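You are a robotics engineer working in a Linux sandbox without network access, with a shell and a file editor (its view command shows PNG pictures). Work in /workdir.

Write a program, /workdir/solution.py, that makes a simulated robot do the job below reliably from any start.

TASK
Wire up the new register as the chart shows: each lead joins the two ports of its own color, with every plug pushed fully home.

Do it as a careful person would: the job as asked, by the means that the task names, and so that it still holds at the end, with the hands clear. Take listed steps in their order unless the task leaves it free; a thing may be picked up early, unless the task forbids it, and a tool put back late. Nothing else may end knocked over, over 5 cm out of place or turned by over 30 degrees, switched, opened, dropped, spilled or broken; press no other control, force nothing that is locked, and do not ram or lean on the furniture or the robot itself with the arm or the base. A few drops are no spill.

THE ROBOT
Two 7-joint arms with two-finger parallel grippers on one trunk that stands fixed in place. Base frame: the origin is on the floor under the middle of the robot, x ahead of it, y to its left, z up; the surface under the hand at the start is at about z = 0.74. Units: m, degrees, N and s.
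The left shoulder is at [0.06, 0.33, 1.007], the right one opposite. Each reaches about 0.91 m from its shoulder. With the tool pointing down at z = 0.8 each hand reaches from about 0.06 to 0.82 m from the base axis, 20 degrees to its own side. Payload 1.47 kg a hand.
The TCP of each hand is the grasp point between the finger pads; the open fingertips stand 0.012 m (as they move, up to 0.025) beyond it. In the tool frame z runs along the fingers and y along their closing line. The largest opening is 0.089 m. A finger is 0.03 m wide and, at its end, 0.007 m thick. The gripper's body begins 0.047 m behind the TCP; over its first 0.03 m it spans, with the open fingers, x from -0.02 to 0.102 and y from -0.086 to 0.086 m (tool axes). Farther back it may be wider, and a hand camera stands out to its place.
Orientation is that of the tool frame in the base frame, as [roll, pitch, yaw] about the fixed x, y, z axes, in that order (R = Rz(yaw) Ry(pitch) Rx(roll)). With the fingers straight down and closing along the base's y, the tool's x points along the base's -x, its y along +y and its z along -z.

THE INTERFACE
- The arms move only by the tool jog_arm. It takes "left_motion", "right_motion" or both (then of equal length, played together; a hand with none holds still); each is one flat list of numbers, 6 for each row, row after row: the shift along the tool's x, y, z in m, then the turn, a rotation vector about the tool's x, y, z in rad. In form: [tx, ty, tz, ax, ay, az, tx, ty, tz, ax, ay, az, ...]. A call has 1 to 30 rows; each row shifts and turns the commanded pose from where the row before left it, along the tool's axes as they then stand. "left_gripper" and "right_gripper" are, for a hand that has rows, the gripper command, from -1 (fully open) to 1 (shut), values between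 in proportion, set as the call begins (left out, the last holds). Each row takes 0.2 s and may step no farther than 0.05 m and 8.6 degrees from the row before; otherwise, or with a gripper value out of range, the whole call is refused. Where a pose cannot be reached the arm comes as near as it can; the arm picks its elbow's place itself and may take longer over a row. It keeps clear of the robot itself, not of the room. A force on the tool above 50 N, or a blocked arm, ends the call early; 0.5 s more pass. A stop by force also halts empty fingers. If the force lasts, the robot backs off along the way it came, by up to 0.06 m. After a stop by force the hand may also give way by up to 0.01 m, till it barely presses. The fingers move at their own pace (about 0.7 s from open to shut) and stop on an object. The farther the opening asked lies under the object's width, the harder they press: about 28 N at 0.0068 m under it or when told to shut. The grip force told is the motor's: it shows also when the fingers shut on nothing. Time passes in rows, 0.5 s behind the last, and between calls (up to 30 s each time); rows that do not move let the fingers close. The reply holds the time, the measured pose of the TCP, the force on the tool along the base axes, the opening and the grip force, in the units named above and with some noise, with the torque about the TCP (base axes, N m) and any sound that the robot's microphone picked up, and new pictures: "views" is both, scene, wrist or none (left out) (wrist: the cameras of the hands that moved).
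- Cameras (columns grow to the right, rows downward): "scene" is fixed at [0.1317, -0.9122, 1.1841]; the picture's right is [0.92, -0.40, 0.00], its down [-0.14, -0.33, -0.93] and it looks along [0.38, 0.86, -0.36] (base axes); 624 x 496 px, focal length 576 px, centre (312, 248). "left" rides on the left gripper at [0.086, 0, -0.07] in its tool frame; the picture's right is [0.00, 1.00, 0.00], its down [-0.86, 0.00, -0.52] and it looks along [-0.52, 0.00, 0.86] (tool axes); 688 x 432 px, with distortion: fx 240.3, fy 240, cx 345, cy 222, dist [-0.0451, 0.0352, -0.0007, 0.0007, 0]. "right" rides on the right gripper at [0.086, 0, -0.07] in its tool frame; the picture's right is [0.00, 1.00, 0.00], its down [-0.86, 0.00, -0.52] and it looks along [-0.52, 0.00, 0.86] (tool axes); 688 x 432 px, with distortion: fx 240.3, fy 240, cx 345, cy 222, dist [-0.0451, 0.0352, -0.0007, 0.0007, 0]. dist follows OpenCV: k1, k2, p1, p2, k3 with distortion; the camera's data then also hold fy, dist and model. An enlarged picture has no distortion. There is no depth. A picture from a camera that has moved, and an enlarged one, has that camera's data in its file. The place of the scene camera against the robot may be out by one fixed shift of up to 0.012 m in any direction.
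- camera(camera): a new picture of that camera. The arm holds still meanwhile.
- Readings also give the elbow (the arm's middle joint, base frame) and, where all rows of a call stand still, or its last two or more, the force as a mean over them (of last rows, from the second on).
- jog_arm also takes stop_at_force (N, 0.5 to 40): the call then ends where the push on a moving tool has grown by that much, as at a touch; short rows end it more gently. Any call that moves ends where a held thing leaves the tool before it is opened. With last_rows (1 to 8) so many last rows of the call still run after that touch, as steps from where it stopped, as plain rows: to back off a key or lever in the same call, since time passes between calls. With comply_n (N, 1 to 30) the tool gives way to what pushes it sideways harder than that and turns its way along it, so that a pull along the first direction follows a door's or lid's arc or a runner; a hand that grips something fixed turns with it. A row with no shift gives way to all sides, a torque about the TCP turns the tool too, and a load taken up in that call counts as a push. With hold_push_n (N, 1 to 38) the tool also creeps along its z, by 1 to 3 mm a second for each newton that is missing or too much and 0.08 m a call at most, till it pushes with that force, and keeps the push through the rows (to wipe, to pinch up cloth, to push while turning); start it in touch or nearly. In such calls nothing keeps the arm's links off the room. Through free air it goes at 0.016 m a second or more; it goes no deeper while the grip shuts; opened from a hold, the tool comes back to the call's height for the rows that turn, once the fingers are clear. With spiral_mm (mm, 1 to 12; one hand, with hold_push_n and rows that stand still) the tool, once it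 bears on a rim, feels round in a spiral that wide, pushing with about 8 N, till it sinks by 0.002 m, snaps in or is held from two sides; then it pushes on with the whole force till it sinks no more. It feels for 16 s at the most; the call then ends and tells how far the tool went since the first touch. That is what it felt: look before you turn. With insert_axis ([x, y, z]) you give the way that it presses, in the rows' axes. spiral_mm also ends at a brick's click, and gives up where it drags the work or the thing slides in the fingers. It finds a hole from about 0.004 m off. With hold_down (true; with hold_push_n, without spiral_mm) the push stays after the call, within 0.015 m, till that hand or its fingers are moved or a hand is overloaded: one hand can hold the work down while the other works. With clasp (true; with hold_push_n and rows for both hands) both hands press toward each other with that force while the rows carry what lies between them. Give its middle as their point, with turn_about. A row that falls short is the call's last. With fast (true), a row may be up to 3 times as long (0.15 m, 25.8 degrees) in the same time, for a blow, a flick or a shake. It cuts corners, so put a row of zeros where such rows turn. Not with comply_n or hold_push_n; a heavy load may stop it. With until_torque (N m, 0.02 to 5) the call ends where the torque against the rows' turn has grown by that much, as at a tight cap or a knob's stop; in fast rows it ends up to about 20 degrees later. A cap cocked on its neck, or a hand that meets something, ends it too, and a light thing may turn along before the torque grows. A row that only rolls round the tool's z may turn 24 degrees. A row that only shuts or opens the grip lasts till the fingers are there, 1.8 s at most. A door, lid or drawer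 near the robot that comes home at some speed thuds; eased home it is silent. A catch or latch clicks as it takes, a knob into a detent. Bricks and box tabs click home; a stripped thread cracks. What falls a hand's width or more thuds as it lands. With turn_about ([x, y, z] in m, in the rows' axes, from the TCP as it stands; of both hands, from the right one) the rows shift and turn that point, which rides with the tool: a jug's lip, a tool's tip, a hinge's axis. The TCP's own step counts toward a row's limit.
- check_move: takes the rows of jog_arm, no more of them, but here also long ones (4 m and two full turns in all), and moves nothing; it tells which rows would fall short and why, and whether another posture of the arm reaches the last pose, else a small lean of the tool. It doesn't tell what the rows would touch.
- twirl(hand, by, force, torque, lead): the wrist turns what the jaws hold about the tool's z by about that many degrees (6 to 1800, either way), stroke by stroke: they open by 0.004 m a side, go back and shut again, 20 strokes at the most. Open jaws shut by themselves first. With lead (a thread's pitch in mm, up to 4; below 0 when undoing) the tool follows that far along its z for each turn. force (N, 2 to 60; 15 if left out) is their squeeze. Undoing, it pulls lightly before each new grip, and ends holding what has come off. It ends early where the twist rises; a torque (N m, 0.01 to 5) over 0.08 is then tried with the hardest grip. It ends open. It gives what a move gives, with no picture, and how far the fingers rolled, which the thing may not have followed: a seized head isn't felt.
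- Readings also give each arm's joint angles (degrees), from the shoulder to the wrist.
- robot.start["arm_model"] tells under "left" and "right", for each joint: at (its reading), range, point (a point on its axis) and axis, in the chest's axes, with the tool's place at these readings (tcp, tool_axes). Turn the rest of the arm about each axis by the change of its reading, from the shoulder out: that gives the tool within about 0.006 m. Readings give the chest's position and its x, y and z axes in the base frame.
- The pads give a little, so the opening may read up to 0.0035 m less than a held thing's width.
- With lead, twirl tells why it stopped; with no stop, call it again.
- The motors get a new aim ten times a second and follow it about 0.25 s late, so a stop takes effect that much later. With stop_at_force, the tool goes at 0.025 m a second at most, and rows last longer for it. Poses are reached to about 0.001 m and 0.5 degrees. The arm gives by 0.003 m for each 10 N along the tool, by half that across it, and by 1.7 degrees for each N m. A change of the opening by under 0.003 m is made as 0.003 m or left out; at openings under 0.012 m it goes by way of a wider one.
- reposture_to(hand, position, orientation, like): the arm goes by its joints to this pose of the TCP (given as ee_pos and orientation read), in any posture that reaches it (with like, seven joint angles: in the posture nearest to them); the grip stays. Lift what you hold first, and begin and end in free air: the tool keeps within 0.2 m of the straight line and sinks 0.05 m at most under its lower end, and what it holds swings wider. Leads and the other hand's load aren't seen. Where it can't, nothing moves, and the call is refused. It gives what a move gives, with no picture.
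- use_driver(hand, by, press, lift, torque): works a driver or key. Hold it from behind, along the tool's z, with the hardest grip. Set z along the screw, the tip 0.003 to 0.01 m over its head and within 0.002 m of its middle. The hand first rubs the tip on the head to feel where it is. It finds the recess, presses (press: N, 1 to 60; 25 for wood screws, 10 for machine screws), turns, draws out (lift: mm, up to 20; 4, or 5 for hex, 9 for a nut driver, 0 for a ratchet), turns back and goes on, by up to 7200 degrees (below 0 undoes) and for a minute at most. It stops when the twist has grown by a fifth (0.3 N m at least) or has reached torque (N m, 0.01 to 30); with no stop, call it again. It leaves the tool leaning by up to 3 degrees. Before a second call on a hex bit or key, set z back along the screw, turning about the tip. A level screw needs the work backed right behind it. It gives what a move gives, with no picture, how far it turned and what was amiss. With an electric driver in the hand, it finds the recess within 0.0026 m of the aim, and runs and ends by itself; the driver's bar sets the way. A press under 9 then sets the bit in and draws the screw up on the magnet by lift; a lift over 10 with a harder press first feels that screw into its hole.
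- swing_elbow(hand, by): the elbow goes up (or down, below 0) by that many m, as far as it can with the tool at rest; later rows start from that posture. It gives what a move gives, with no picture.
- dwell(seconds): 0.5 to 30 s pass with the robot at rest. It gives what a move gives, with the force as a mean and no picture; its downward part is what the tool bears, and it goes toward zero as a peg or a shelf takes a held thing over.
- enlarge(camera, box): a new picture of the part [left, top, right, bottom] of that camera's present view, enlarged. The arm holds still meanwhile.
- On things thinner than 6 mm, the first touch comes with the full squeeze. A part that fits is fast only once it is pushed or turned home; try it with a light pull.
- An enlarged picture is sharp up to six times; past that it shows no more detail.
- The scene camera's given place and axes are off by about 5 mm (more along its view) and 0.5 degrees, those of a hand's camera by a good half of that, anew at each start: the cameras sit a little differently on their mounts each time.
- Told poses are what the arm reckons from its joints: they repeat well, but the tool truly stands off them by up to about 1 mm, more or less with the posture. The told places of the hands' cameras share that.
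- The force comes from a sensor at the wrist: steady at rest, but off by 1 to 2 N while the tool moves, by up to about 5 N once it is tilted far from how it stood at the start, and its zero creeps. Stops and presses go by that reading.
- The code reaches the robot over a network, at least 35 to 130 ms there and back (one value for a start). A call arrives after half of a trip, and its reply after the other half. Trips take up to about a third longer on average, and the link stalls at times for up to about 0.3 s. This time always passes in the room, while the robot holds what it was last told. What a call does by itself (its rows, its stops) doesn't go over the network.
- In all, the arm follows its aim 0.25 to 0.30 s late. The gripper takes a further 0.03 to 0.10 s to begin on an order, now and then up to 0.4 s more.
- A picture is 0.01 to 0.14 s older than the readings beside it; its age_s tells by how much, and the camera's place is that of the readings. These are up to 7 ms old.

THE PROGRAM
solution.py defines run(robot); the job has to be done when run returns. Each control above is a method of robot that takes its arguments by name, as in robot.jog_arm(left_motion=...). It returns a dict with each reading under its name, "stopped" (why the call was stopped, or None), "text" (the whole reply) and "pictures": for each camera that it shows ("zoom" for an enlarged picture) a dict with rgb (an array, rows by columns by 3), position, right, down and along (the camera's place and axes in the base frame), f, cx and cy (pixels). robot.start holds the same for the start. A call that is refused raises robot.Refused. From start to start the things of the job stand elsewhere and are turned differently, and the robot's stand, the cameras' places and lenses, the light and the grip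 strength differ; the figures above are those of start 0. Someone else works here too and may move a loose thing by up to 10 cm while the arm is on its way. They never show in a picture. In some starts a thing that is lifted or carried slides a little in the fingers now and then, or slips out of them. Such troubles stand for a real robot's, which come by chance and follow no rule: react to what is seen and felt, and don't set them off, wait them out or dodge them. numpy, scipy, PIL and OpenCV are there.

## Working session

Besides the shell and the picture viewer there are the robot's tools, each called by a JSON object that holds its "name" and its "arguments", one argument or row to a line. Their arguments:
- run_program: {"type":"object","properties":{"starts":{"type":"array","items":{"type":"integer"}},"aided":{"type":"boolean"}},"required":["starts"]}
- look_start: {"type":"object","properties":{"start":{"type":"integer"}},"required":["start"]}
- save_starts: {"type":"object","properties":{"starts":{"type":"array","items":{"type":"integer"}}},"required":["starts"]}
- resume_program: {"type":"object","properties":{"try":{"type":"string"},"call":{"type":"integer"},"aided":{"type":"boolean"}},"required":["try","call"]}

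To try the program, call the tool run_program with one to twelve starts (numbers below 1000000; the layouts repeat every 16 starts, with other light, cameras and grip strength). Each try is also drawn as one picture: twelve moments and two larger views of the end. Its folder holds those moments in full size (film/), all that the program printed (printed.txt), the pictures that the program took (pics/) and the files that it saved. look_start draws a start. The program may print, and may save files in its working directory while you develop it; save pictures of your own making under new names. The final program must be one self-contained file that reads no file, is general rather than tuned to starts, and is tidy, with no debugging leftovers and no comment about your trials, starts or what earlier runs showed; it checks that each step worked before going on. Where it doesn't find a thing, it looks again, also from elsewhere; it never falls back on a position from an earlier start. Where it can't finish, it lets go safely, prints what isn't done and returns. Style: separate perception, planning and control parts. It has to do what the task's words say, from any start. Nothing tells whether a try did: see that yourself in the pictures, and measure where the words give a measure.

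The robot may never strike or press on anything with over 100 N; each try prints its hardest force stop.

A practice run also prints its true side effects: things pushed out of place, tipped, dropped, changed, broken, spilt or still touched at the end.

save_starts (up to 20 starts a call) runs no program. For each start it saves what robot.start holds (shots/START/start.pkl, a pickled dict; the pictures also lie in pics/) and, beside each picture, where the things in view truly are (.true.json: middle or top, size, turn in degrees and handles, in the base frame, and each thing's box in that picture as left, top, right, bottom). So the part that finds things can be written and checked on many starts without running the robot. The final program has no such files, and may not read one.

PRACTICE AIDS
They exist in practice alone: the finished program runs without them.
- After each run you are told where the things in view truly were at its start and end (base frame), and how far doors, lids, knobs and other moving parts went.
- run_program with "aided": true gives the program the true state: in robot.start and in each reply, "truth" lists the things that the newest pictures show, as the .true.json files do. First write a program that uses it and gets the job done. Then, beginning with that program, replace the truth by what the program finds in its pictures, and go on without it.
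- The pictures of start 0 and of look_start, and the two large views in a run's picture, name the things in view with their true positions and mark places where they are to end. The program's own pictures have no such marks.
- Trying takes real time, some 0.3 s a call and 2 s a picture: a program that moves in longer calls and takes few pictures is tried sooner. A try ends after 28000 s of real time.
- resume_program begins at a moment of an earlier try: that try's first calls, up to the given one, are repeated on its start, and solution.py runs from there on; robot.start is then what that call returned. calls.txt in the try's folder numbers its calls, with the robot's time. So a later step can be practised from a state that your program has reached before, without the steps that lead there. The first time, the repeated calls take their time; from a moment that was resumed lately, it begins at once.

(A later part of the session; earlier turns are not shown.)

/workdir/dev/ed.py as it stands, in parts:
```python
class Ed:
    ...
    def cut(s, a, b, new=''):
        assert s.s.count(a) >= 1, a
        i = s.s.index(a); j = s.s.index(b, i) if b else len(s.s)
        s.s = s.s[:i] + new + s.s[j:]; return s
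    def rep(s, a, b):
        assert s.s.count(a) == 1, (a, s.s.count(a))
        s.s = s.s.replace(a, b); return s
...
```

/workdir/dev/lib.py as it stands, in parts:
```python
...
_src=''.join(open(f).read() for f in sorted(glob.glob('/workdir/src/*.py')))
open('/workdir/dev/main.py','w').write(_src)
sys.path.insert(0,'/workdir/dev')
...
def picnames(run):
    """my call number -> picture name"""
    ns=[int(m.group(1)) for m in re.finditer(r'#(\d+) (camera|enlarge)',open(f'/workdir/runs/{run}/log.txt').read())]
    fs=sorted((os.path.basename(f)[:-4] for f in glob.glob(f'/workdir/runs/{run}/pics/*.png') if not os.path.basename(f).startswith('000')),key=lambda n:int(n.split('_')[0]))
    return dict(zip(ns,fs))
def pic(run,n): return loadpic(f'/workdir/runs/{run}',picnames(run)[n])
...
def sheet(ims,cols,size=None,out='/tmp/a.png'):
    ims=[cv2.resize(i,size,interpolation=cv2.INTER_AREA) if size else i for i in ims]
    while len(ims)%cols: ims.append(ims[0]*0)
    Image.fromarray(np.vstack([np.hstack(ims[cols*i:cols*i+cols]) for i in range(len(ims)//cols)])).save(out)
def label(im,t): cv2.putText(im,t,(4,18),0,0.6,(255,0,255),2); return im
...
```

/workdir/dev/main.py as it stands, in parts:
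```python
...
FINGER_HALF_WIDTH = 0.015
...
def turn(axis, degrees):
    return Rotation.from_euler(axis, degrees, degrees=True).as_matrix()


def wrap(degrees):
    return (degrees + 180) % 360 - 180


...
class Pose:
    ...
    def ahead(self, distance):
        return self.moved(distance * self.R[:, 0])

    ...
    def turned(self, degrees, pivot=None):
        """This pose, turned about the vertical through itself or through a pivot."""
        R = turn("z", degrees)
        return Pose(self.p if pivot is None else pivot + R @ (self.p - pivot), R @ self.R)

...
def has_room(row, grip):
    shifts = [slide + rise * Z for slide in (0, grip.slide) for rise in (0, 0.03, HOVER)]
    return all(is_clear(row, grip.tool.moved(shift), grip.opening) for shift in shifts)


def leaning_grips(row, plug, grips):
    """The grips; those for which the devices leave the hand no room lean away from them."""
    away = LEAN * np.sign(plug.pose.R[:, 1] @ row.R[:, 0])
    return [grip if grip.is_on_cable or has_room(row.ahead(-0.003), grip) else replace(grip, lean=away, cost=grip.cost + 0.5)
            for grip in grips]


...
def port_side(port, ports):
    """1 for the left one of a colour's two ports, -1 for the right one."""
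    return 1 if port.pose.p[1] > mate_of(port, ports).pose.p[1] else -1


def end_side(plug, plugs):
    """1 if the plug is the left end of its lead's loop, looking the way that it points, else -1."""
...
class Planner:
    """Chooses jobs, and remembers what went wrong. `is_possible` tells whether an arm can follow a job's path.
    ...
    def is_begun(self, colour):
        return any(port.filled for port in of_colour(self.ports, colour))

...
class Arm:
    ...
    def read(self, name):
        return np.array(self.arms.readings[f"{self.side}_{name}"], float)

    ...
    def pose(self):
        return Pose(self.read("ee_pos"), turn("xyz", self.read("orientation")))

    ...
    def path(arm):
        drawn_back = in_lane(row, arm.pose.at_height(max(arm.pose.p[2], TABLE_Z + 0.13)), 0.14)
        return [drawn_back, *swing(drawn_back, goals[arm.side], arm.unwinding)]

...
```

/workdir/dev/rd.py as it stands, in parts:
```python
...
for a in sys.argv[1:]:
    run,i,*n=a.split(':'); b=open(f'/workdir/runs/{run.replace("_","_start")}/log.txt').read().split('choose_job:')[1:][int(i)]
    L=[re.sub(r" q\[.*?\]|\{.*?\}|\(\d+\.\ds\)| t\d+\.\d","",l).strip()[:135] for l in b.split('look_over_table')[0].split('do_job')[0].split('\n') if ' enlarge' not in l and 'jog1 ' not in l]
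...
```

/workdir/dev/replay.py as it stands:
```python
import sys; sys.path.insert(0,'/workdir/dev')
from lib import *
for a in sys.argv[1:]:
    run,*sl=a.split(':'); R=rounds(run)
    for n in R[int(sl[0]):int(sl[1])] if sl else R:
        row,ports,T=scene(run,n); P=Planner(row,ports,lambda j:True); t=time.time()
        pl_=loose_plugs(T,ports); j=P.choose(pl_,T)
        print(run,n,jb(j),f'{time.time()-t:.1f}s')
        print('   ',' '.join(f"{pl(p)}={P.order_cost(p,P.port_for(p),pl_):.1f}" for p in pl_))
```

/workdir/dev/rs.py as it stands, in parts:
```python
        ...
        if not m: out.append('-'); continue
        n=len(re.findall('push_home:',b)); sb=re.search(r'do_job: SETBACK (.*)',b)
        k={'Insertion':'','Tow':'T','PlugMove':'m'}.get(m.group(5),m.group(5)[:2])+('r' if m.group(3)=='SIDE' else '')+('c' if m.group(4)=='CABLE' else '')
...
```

View /tmp/a.png

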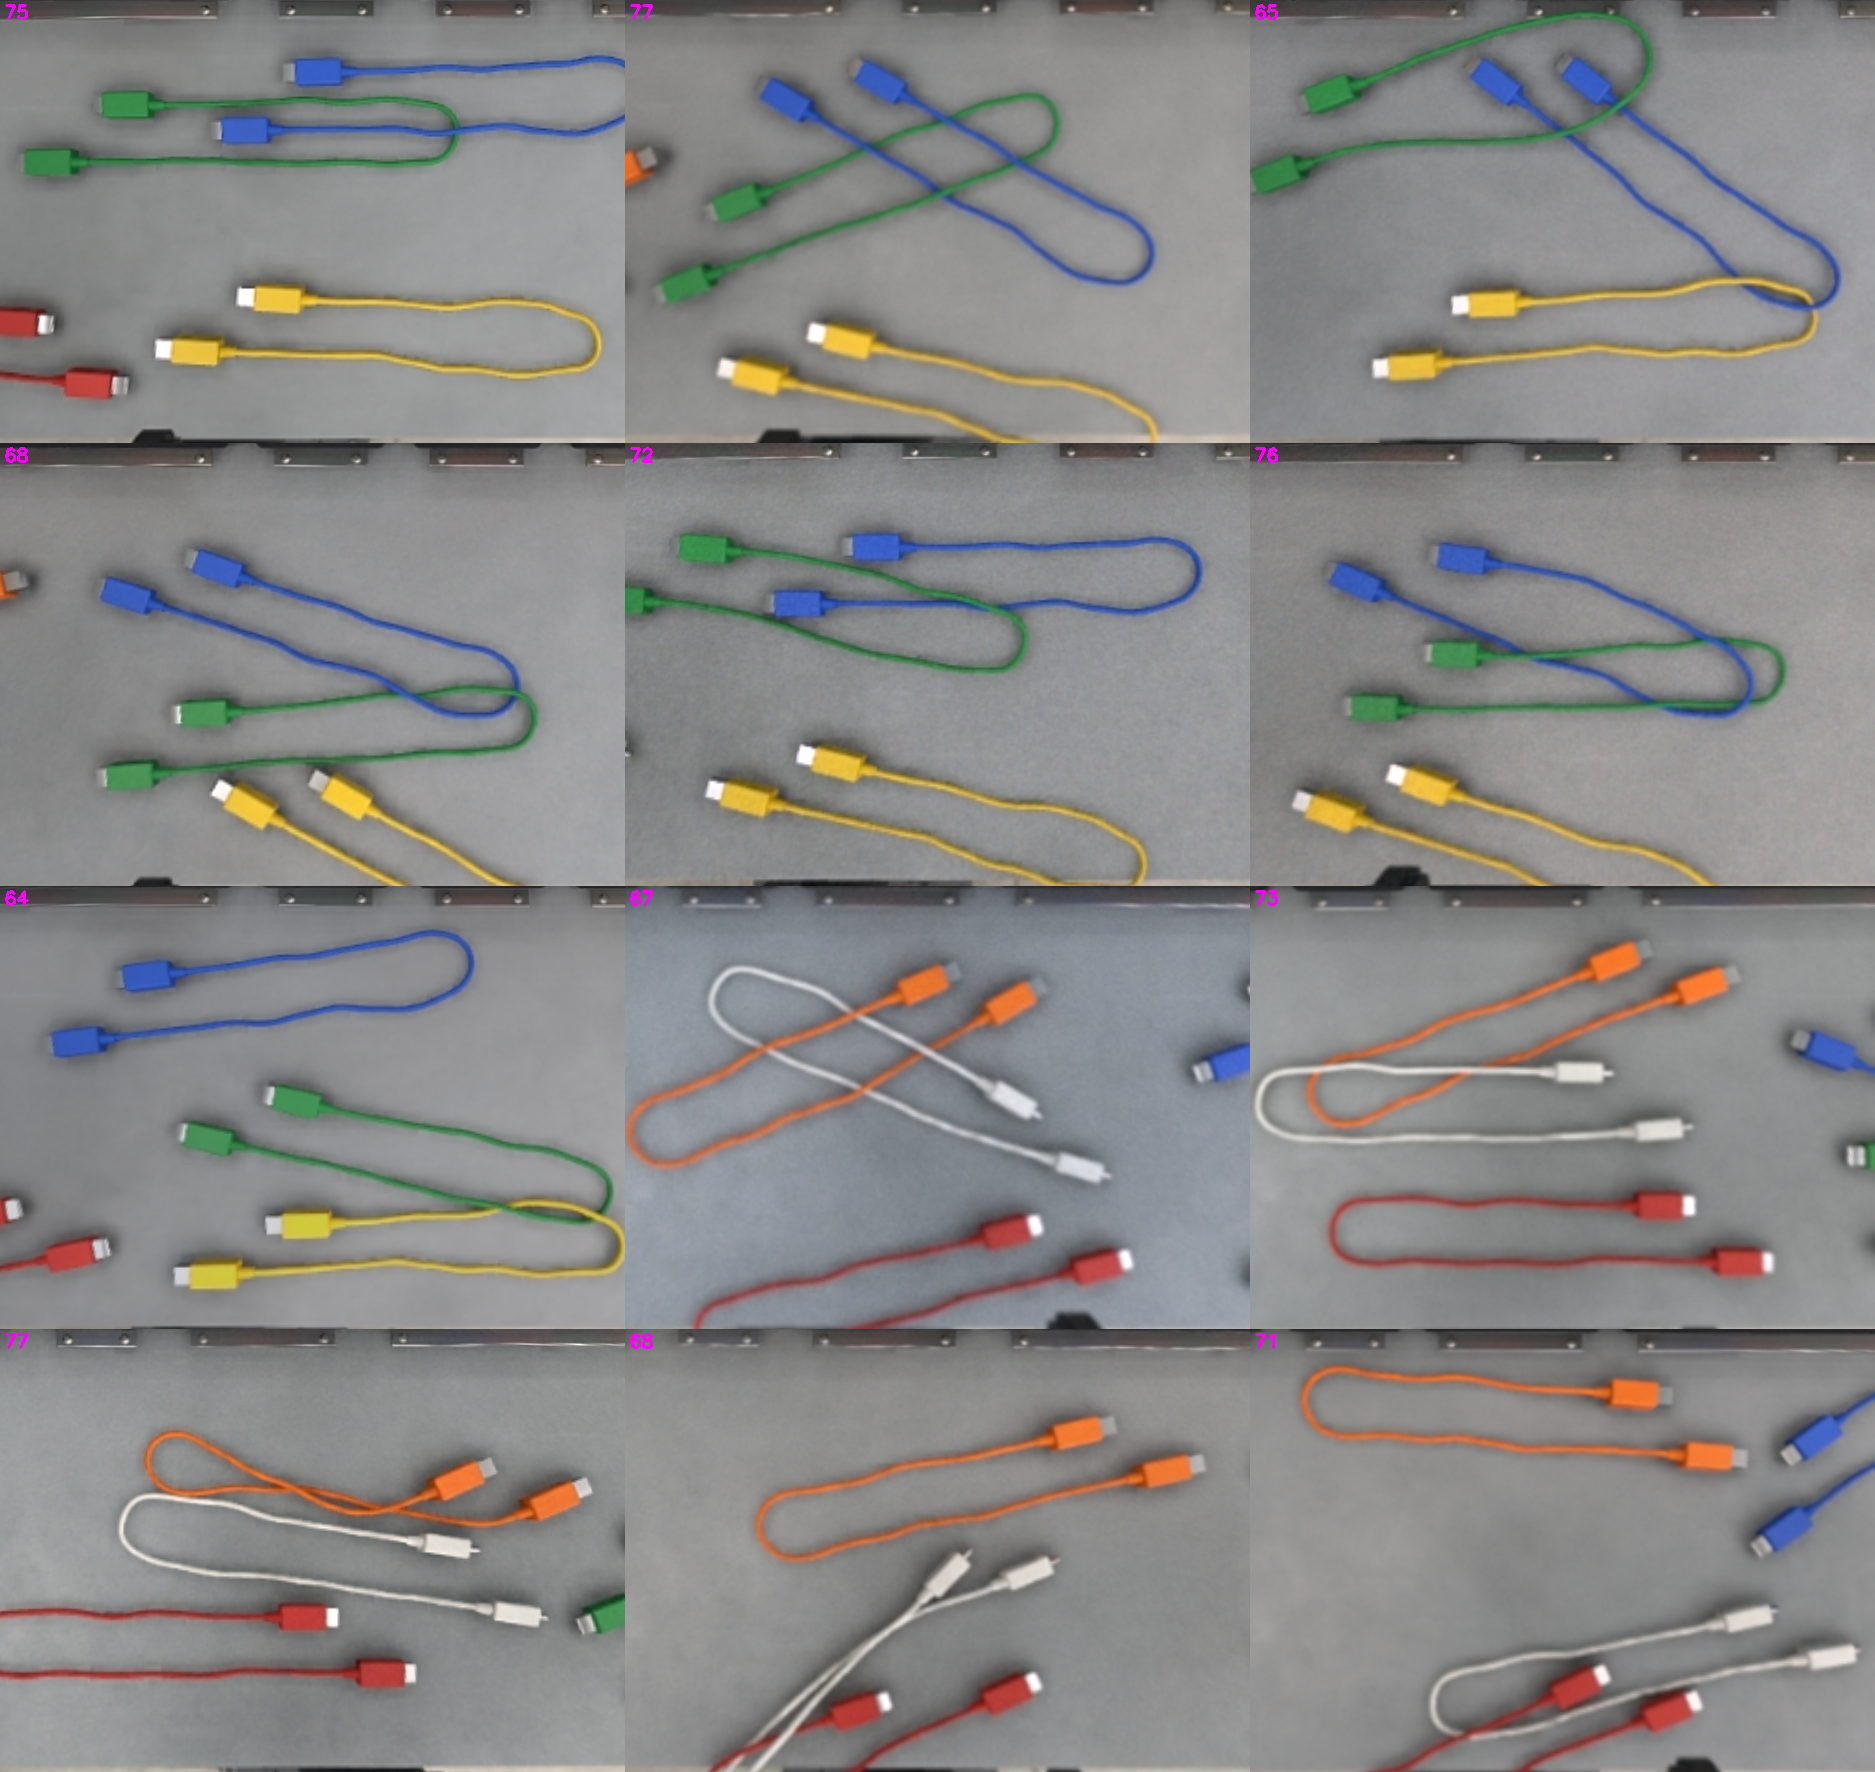

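```bash
cd /workdir; cat > dev/hv.py <<'E'
"""hover pictures of rounds: python dev/hv.py cols run_start:round ...  or  run!reason"""
import sys; sys.path.insert(0,'/workdir/dev')
from lib import *
def blocks(run): return open(f'/workdir/runs/{run}/log.txt').read().split('choose_job:')[1:]
items=[]
for a in sys.argv[2:]:
    if '!' in a:
        r,why=a.split('!')
        for d in sorted(glob.glob(f'/workdir/runs/{r.replace("_","_start")}*')):
            run=os.path.basename(d)
            items+=[(run,i) for i,b in enumerate(blocks(run)) if re.search('do_job: SETBACK.*('+why+')',b)]
    else:
        r,*ii=a.split(':'); items+=[(r.replace('_','_start'),int(i)) for i in ii]
ims=[]
for run,i in items:
    b=blocks(run)[i].split('do_job')[0]
    ns=re.findall(r'#(\d+) enlarge.*\nlook_at_grip',b)
    if not ns: continue
    p=pic(run,int(ns[-1])); im=p['rgb']; im=np.clip(im*(135/np.median(im)),0,255).astype('u1')
    h,w=im.shape[:2]; im=np.ascontiguousarray(im[:,(w-h)//2:(w+h)//2]); im=cv2.resize(im,(380,380),interpolation=cv2.INTER_AREA)
    wd=re.findall(r" w([\d.]+) .*gripper': 1.0",b); why=re.findall('SETBACK (.*)',blocks(run)[i])
    label(im,f"{run[9:]}:{i} w{wd[:1]} {why[0][-14:] if why else 'ok'}"); ims.append(im)
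    print(run,i,b.split('\n')[0][:120])
sheet(ims,int(sys.argv[1]))
E
python dev/hv.py 5 '032!clean'
```

```text
032_start64 4  right green[464.0, -320.0]h95 CABLE[468.0, -382.0] t0 e0 c0.51 -> PlugMove [461.0, -350.0]h95 turns -85 -0 cost 0.03 (1
032_start65 3  right green[533.0, -137.0]h110 body[535.0, -142.0] t5 e0 c0.50 -> Insertion [583.0, -306.0]h0 turns -69 -110 cost 0.45 
032_start65 5  left blue[541.0, -252.0]h54 body[538.0, -256.0] t5 e-20 c1.39 -> Tow [583.0, 235.0]h0 turns -125 -54 cost 0.82 (1.0s)
032_start68 2  right red[343.0, 148.0]h-82 body[342.0, 153.0] t5 e0 c0.00 -> Insertion [584.0, 115.0]h0 turns 98 82 cost 0.36 (1.2s)
032_start69 7  left orange[483.0, -27.0]h67 body[481.0, -32.0] t5 e60 c1.02 -> Insertion [584.0, -166.0]h0 turns -113 -67 cost 0.62 (0
032_start71 8  right orange[483.0, -76.0]h64 body[481.0, -81.0] t5 e20 c0.74 -> Insertion [584.0, -218.0]h0 turns -116 -64 cost 0.66 (
032_start72 9  left orange[485.0, -20.0]h66 body[483.0, -25.0] t5 e20 c0.74 -> Insertion [582.0, -167.0]h0 turns -114 -66 cost 0.62 (0
032_start75 7  right blue[436.0, -198.0]h-103 body[438.0, -193.0] t5 e50 c0.95 -> Insertion [533.0, 19.0]h-0 turns 77 103 cost 0.08 (0
032_start75 9  right blue[382.0, -73.0]h-127 body[385.0, -69.0] t5 e-20 c0.66 -> Insertion [533.0, 19.0]h-0 turns 53 127 cost 0.05 (0.
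032_start77 4  left blue[491.0, -97.0]h65 body[489.0, -102.0] t5 e0 c0.50 -> Tow [534.0, 335.0]h-0 turns -114 -65 cost 0.15 (1.0s)
032_start77 5  left blue[492.0, -98.0]h65 body[490.0, -102.0] t5 e0 c1.70 -> Tow [534.0, 335.0]h-0 turns -114 -65 cost 0.15 (1.0s)
032_start77 7  left blue[497.0, -161.0]h57 body[494.0, -165.0] t5 e0 c0.50 -> Tow [534.0, 335.0]h-0 turns -122 -57 cost 0.17 (1.1s)
032_start77 9  left orange[500.0, -36.0]h63 body[498.0, -41.0] t13 e0 c0.90 -> Insertion [534.0, -65.0]h-0 turns -114 -63 cost 0.11 (0
```

View /tmp/a.png

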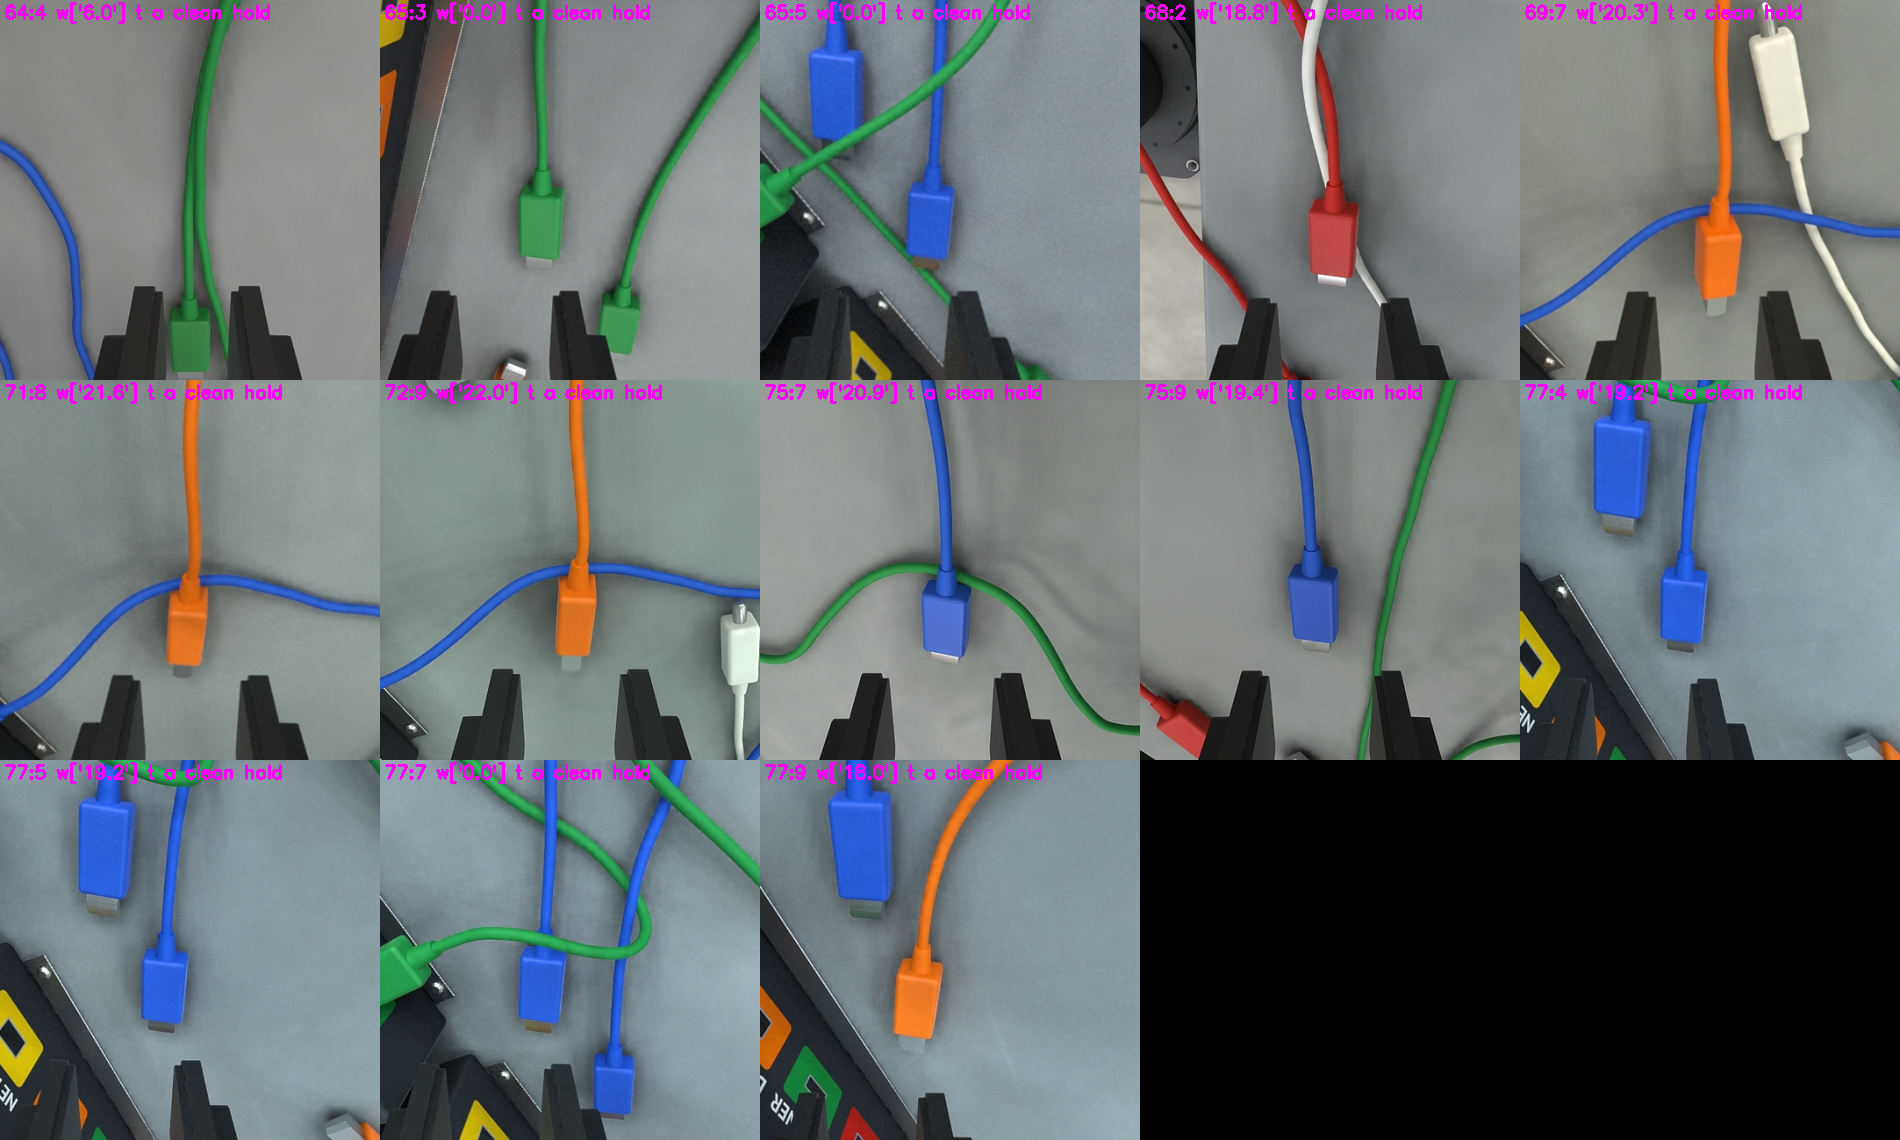

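```bash
cd /workdir; python dev/hv.py 5 '032!came down|side|held back|no room|not go|slipped|no longer'
```

```text
032_start64 3  right green[456.0, -323.0]h93 body[456.0, -328.0] t5 e0 c0.64 -> Insertion [585.0, -305.0]h0 turns -87 -93 cost 0.49 (1
032_start64 9  left orange[490.0, -17.0]h64 body[488.0, -22.0] t5 e60 c1.02 -> Insertion [585.0, -166.0]h0 turns -116 -64 cost 0.62 (0
032_start64 11  right white[425.0, 32.0]h-79 body[424.0, 37.0] t5 e-20 c0.94 -> Insertion [584.0, 10.0]h0 turns 101 79 cost 0.10 (0.7s)
032_start65 8  right blue[447.0, -184.0]h-66 body[445.0, -179.0] t5 e30 c1.14 -> Insertion [583.0, -36.0]h0 turns 114 66 cost 0.11 (0.
032_start68 6  left blue[562.0, -99.0]h38 body[558.0, -102.0] t13 e0 c0.90 -> Insertion [584.0, -35.0]h0 turns -139 -38 cost 0.14 (0.8
032_start68 9  right blue[569.0, -123.0]h20 body[565.0, -124.0] t5 e-30 c1.28 -> Insertion [584.0, -35.0]h0 turns 201 -20 cost 0.20 (0
032_start68 11  left green[322.0, -192.0]h165 body[327.0, -193.0] t5 e0 c0.00 -> Insertion [585.0, -122.0]h0 turns -15 -165 cost 0.31 (
032_start68 13  left red[448.0, 238.0]h41 body[444.0, 235.0] t5 e0 c1.33 -> Insertion [584.0, -79.0]h0 turns -139 -41 cost 0.24 (0.2s)
032_start68 17  right blue[518.0, -183.0]h-120 body[521.0, -179.0] t5 e0 c4.63 -> Insertion [584.0, -35.0]h0 turns 58 121 cost 0.06 (0.
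032_start69 8  left orange[487.0, -18.0]h63 CABLE[465.0, -63.0] t0 rev e0 c0.51 -> PlugMove [460.0, -108.0]h19 turns 65 -44 cost 0.02 
032_start71 1  right red[350.0, 25.0]h-62 body[347.0, 29.0] t5 e0 c0.02 -> Insertion [584.0, 67.0]h0 turns 118 62 cost 0.16 (1.0s)
032_start71 9  right orange[487.0, -97.0]h63 body[485.0, -102.0] t5 e-20 c0.64 -> Insertion [584.0, -218.0]h0 turns -117 -63 cost 0.66
032_start75 5  right blue[416.0, -183.0]h-91 body[416.0, -178.0] t5 e20 c0.74 -> Insertion [533.0, 19.0]h-0 turns 89 91 cost 0.09 (0.9
032_start75 6  right blue[421.0, -158.0]h-91 body[421.0, -153.0] t5 e50 c1.01 -> Insertion [533.0, 19.0]h-0 turns 89 91 cost 0.09 (1.0
032_start75 12  left orange[470.0, 28.0]h-84 CABLE[465.0, 78.0] t0 rev e0 c0.36 -> PlugMove [409.0, -2.0]h-84 turns -83 0 cost 0.02 (1.
032_start75 15  left orange[397.0, -37.0]h68 body[395.0, -42.0] t5 e0 c0.57 -> Insertion [533.0, -115.0]h-0 turns -112 -68 cost 0.13 (0
032_start77 6  right blue[493.0, -98.0]h65 CABLE[471.0, -143.0] t0 e0 c1.00 -> PlugMove [435.0, -68.0]h65 turns -118 -0 cost 0.04 (1.2
032_start77 10  left orange[500.0, -36.0]h64 CABLE[459.0, -96.0] t0 e0 c0.59 -> PlugMove [435.0, -36.0]h64 turns -147 -0 cost 0.04 (0.6
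032_start77 14  right blue[485.0, -186.0]h1 CABLE[412.0, -180.0] t0 rev e0 c1.23 -> PlugMove [435.0, -125.0]h1 turns -11 -0 cost 0.00 (
032_start77 15  left blue[485.0, -187.0]h-2 CABLE[304.0, -176.0] t0 rev e0 c1.61 -> PlugMove [460.0, -127.0]h-0 turns 36 2 cost 0.01 (1
032_start77 17  left blue[446.0, -183.0]h-46 CABLE[411.0, -149.0] t0 rev e0 c0.36 -> PlugMove [410.0, -33.0]h-0 turns -36 46 cost 0.01 
```

View /tmp/a.png

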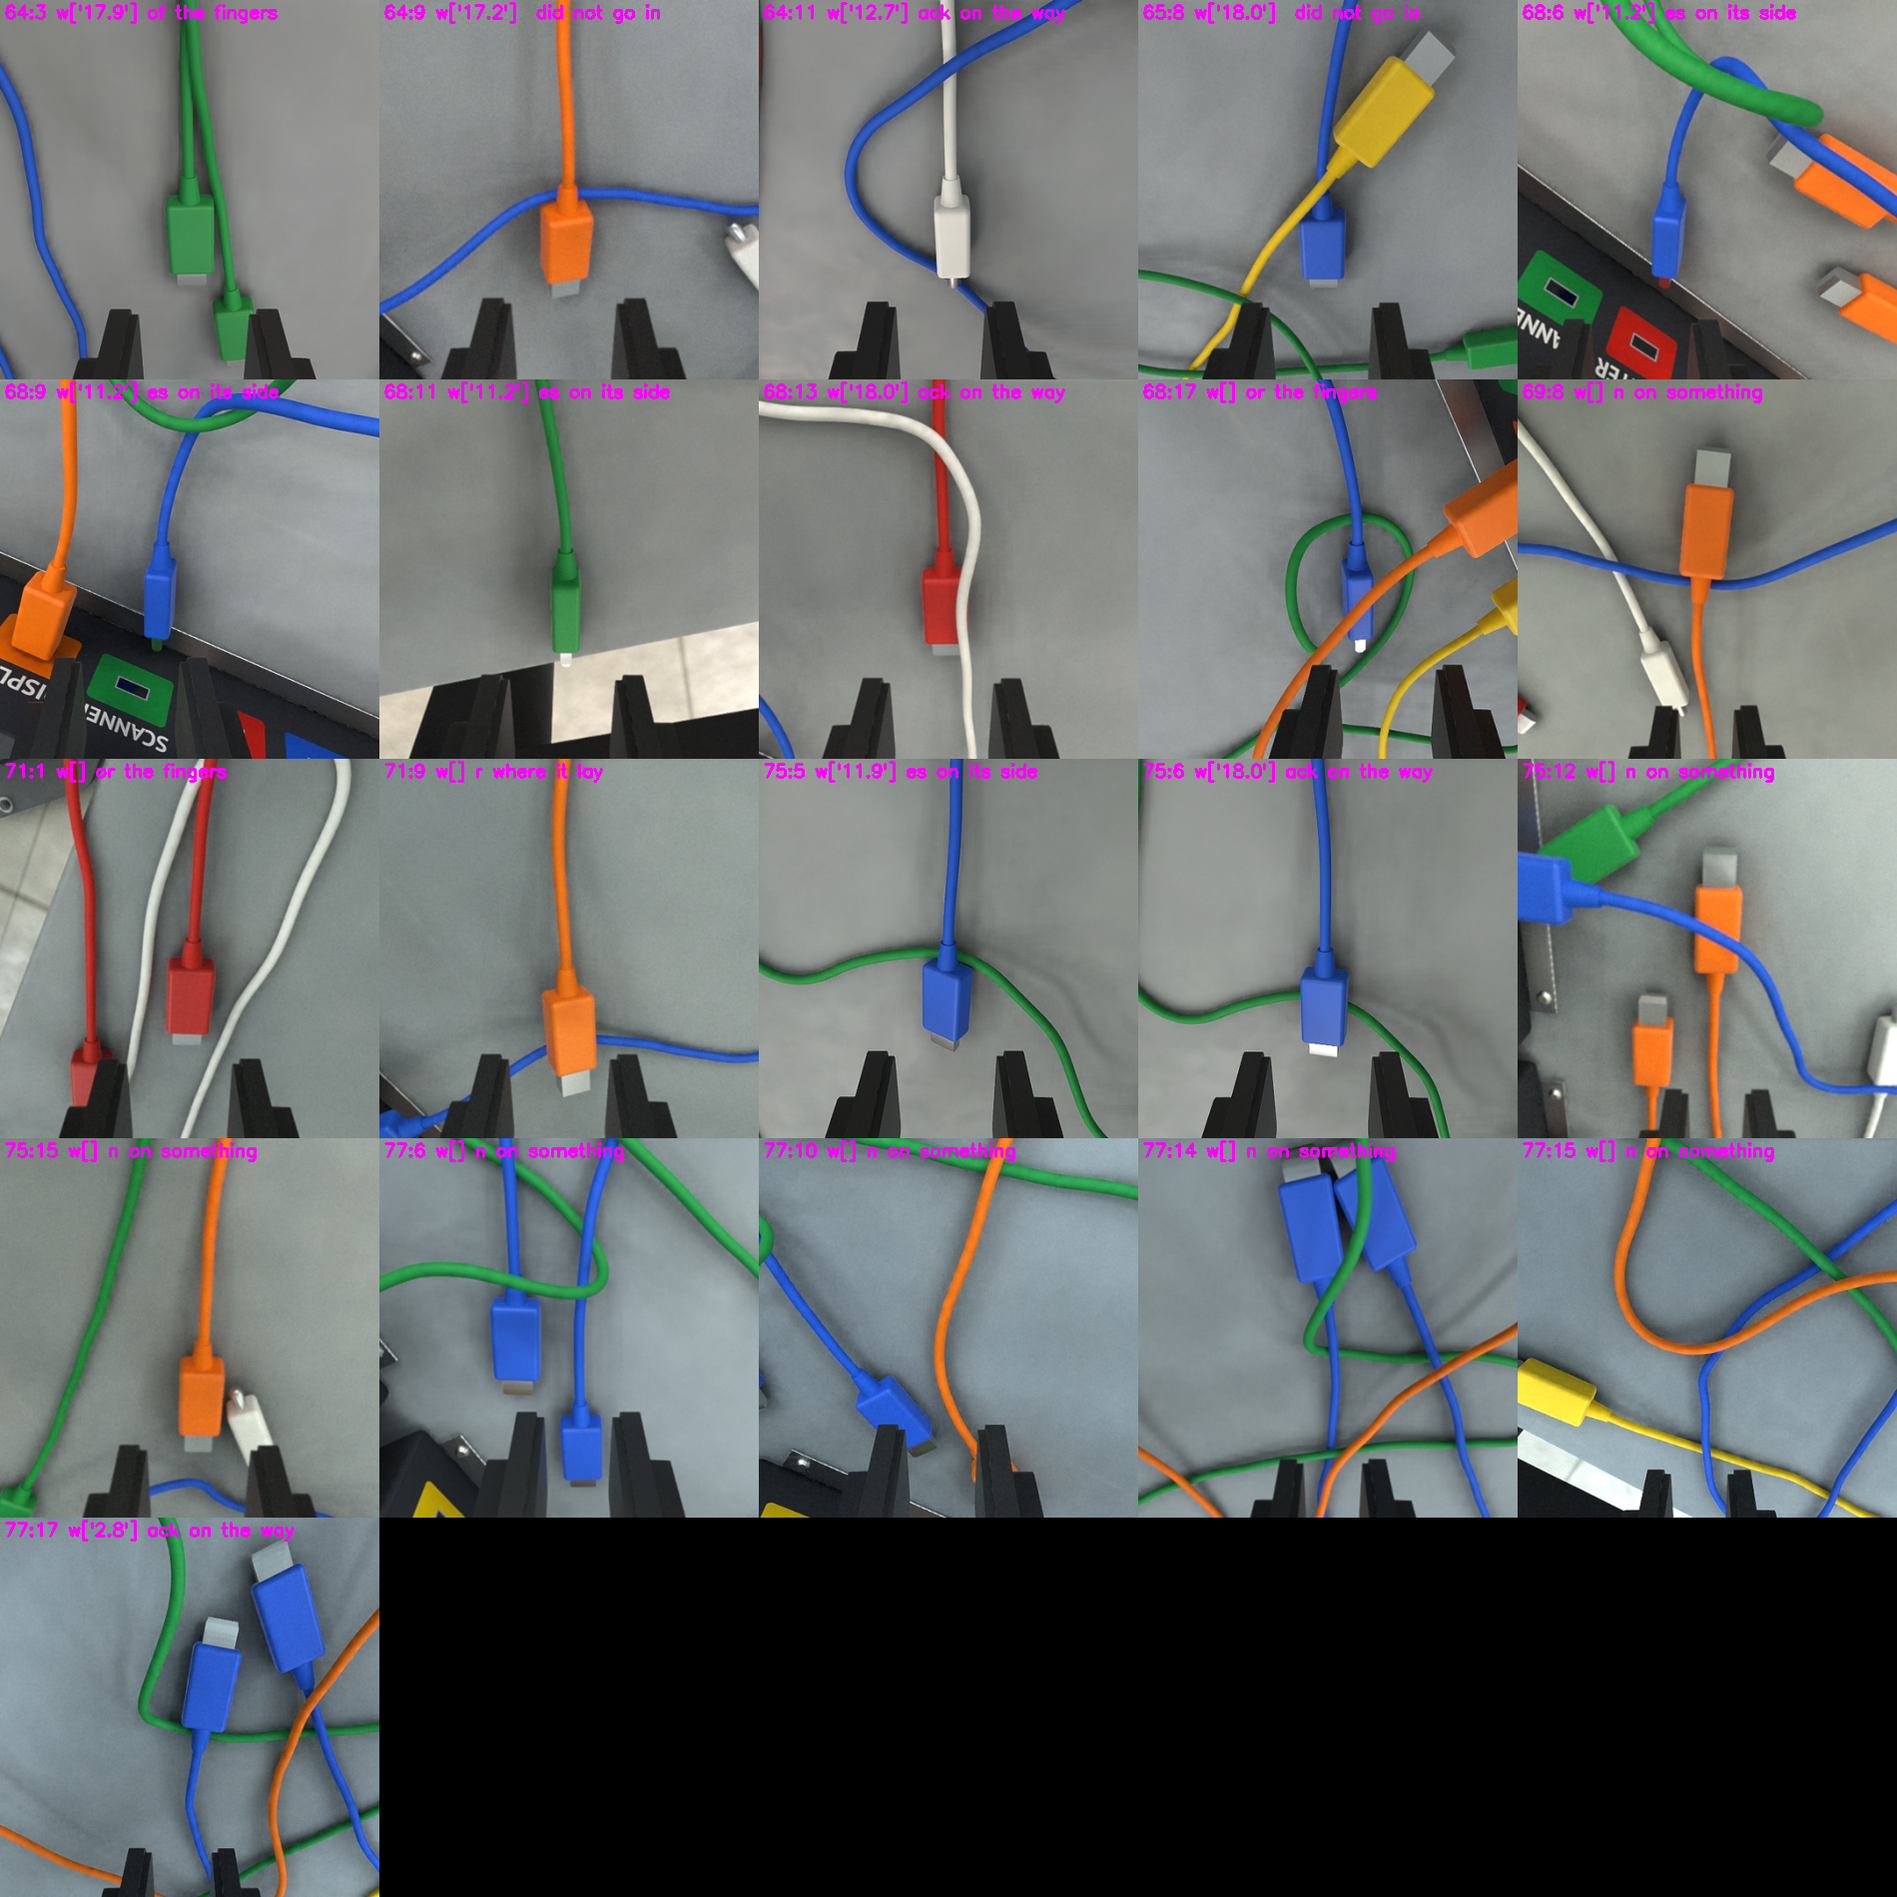

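```bash
cd /workdir; cat dev/ed.py dev/build.sh; python - <<'E'
import sys; sys.path.insert(0,'dev')
from ed import Ed
with Ed('40_plan') as e:
    e.rep("    lean: float = 0.0           # and to its right by this much\n","    skew: float = 0.0           # and is turned against the plug by this much\n")
    e.rep("        return self.width + self.spare\n","        return self.width + self.spare + 1.6 * FINGER_HALF_WIDTH * np.tan(np.radians(abs(self.skew)))\n")
    e.rep('''turn("x", self.lean) @ turn("z", 180 * self.is_reversed)''','''turn("z", self.skew + 180 * self.is_reversed)''')
    e.cut('''        """The plug's pose once the fingers are shut: if they lean''','''    @property
    def held''','''        """The plug's pose once the fingers are shut and have turned it their way."""
        return self.start.turned(self.grip.skew, self.grip.spot.p)

''')
    e.rep("LEAN = 13\n","SKEW = 16\n")
    e.cut("def leaning_grips","def body_grip",'''def skewed_grips(row, plug, grips):
    """The grips; those for which the devices leave the hand no room are turned more squarely to them."""
    heading = wrap(2 * (plug.pose.yaw - row.yaw)) / 2
    return [grip if grip.is_on_cable or has_room(row.ahead(-0.003), grip)
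            else replace(grip, skew=-np.clip(heading, -SKEW, SKEW), cost=grip.cost + 0.4) for grip in grips]


''')
    e.rep("in leaning_grips(","in skewed_grips(")
E
grep -n "lean" src/*.py
cat > /tmp/x.py <<'E'
import os
START=int(os.getcwd().split('start')[-1])
MOST_ROUNDS = 5
_oc=Planner.order_cost
def order_cost(self, plug, port, plugs):
    c=_oc(self, plug, port, plugs)
    if plug.colour=='blue':
        c-=30
        if START>=96 and not self.is_begun('blue'): c+=4*(end_side(plug, plugs) == port_side(port, self.ports))
    if plug.colour in ('red','white'): c+=10
    return c
Planner.order_cost=order_cost
E
dev/build.sh /tmp/x.py; python dev/replay.py 032_start77:4:5 032_start65:3:4 032_start65:5:6 | cut -c1-200
```

```text
class Ed:
    def __init__(s, name): s.path = f'/workdir/src/{name}.py'; s.s = open(s.path).read()
    def cut(s, a, b, new=''):
        assert s.s.count(a) >= 1, a
        i = s.s.index(a); j = s.s.index(b, i) if b else len(s.s)
        s.s = s.s[:i] + new + s.s[j:]; return s
    def rep(s, a, b):
        assert s.s.count(a) == 1, (a, s.s.count(a))
        s.s = s.s.replace(a, b); return s
    def __enter__(s): return s
    def __exit__(s, t, *a):
        if t is None: open(s.path, 'w').write(s.s)
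#!/bin/bash
# build.sh [clean] [extra file]
cd /workdir
if [ "$1" = clean ]; then cat src/*.py > solution.py; else cat src/*.py dev/debug.py $1 > solution.py; fi
python -c "import solution" && rm -rf __pycache__ && wc -l solution.py
src/40_plan.py:90:    tilt: float = 0.0           # the hand leans back by this much
src/40_plan.py:256:ROLL = 52               # a plug that is laid down at this lean falls off its side
src/50_control.py:286:        raise Setback("the fingers did not get a clean hold")
032_start77 143 left blue[491, -97]h65 body[ 489. -102.] t13 e0 c0.80 -> Tow [534. 335.]h-0 turns -131 -65 cost 0.40 3.1s
    red[310, 139]h-84=24.2 green[352, -25]h110=23.1 blue[491, -97]h65=10.0 blue[490, -158]h60=11.5 orange[443, 87]h-68=15.5 orange[428, 24]h-67=14.0 yellow[291, -78]h96=22.1 white[361, 97]h-93=21.5
032_start65 110 right green[477, -100]h109 body[ 479. -105.] t5 e0 c0.00 -> Insertion [ 583. -306.]h0 turns -71 -109 cost 0.47 2.6s
    red[334, -21]h-97=24.5 green[533, -137]h110=-0.2 green[477, -100]h109=1.1 blue[541, -252]h54=10.0 blue[541, -315]h50=11.5 orange[546, 41]h-87=15.5 orange[509, -14]h-87=14.0 yellow[346, -197]h94=22
032_start65 151 right blue[541, -252]h54 CABLE[ 478. -342.] t0 rev e0 c0.89 -> PlugMove [ 459. -132.]h54 turns 53 -0 cost 0.02 2.4s
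    red[334, -20]h-97=24.1 green[547, -133]h95=21.8 blue[541, -314]h50=11.5 blue[541, -252]h54=10.0 orange[546, 41]h-87=15.5 orange[509, -14]h-88=14.0 yellow[346, -197]h94=22.4 white[429, 72]h-85=22.0Traceback (most recent call last):
  File "<string>", line 1, in <module>
    import solution
  File "/workdir/solution.py", line 1950, in <module>
    START=int(os.getcwd().split('start')[-1])
ValueError: invalid literal for int() with base 10: '/workdir'
```

```bash
cd /workdir; sed -i "s/^START=.*/START=int((os.getcwd()+' ').partition('start')[2] or 0)/" /tmp/x.py; dev/build.sh /tmp/x.py
```

```text
1960 solution.py
```

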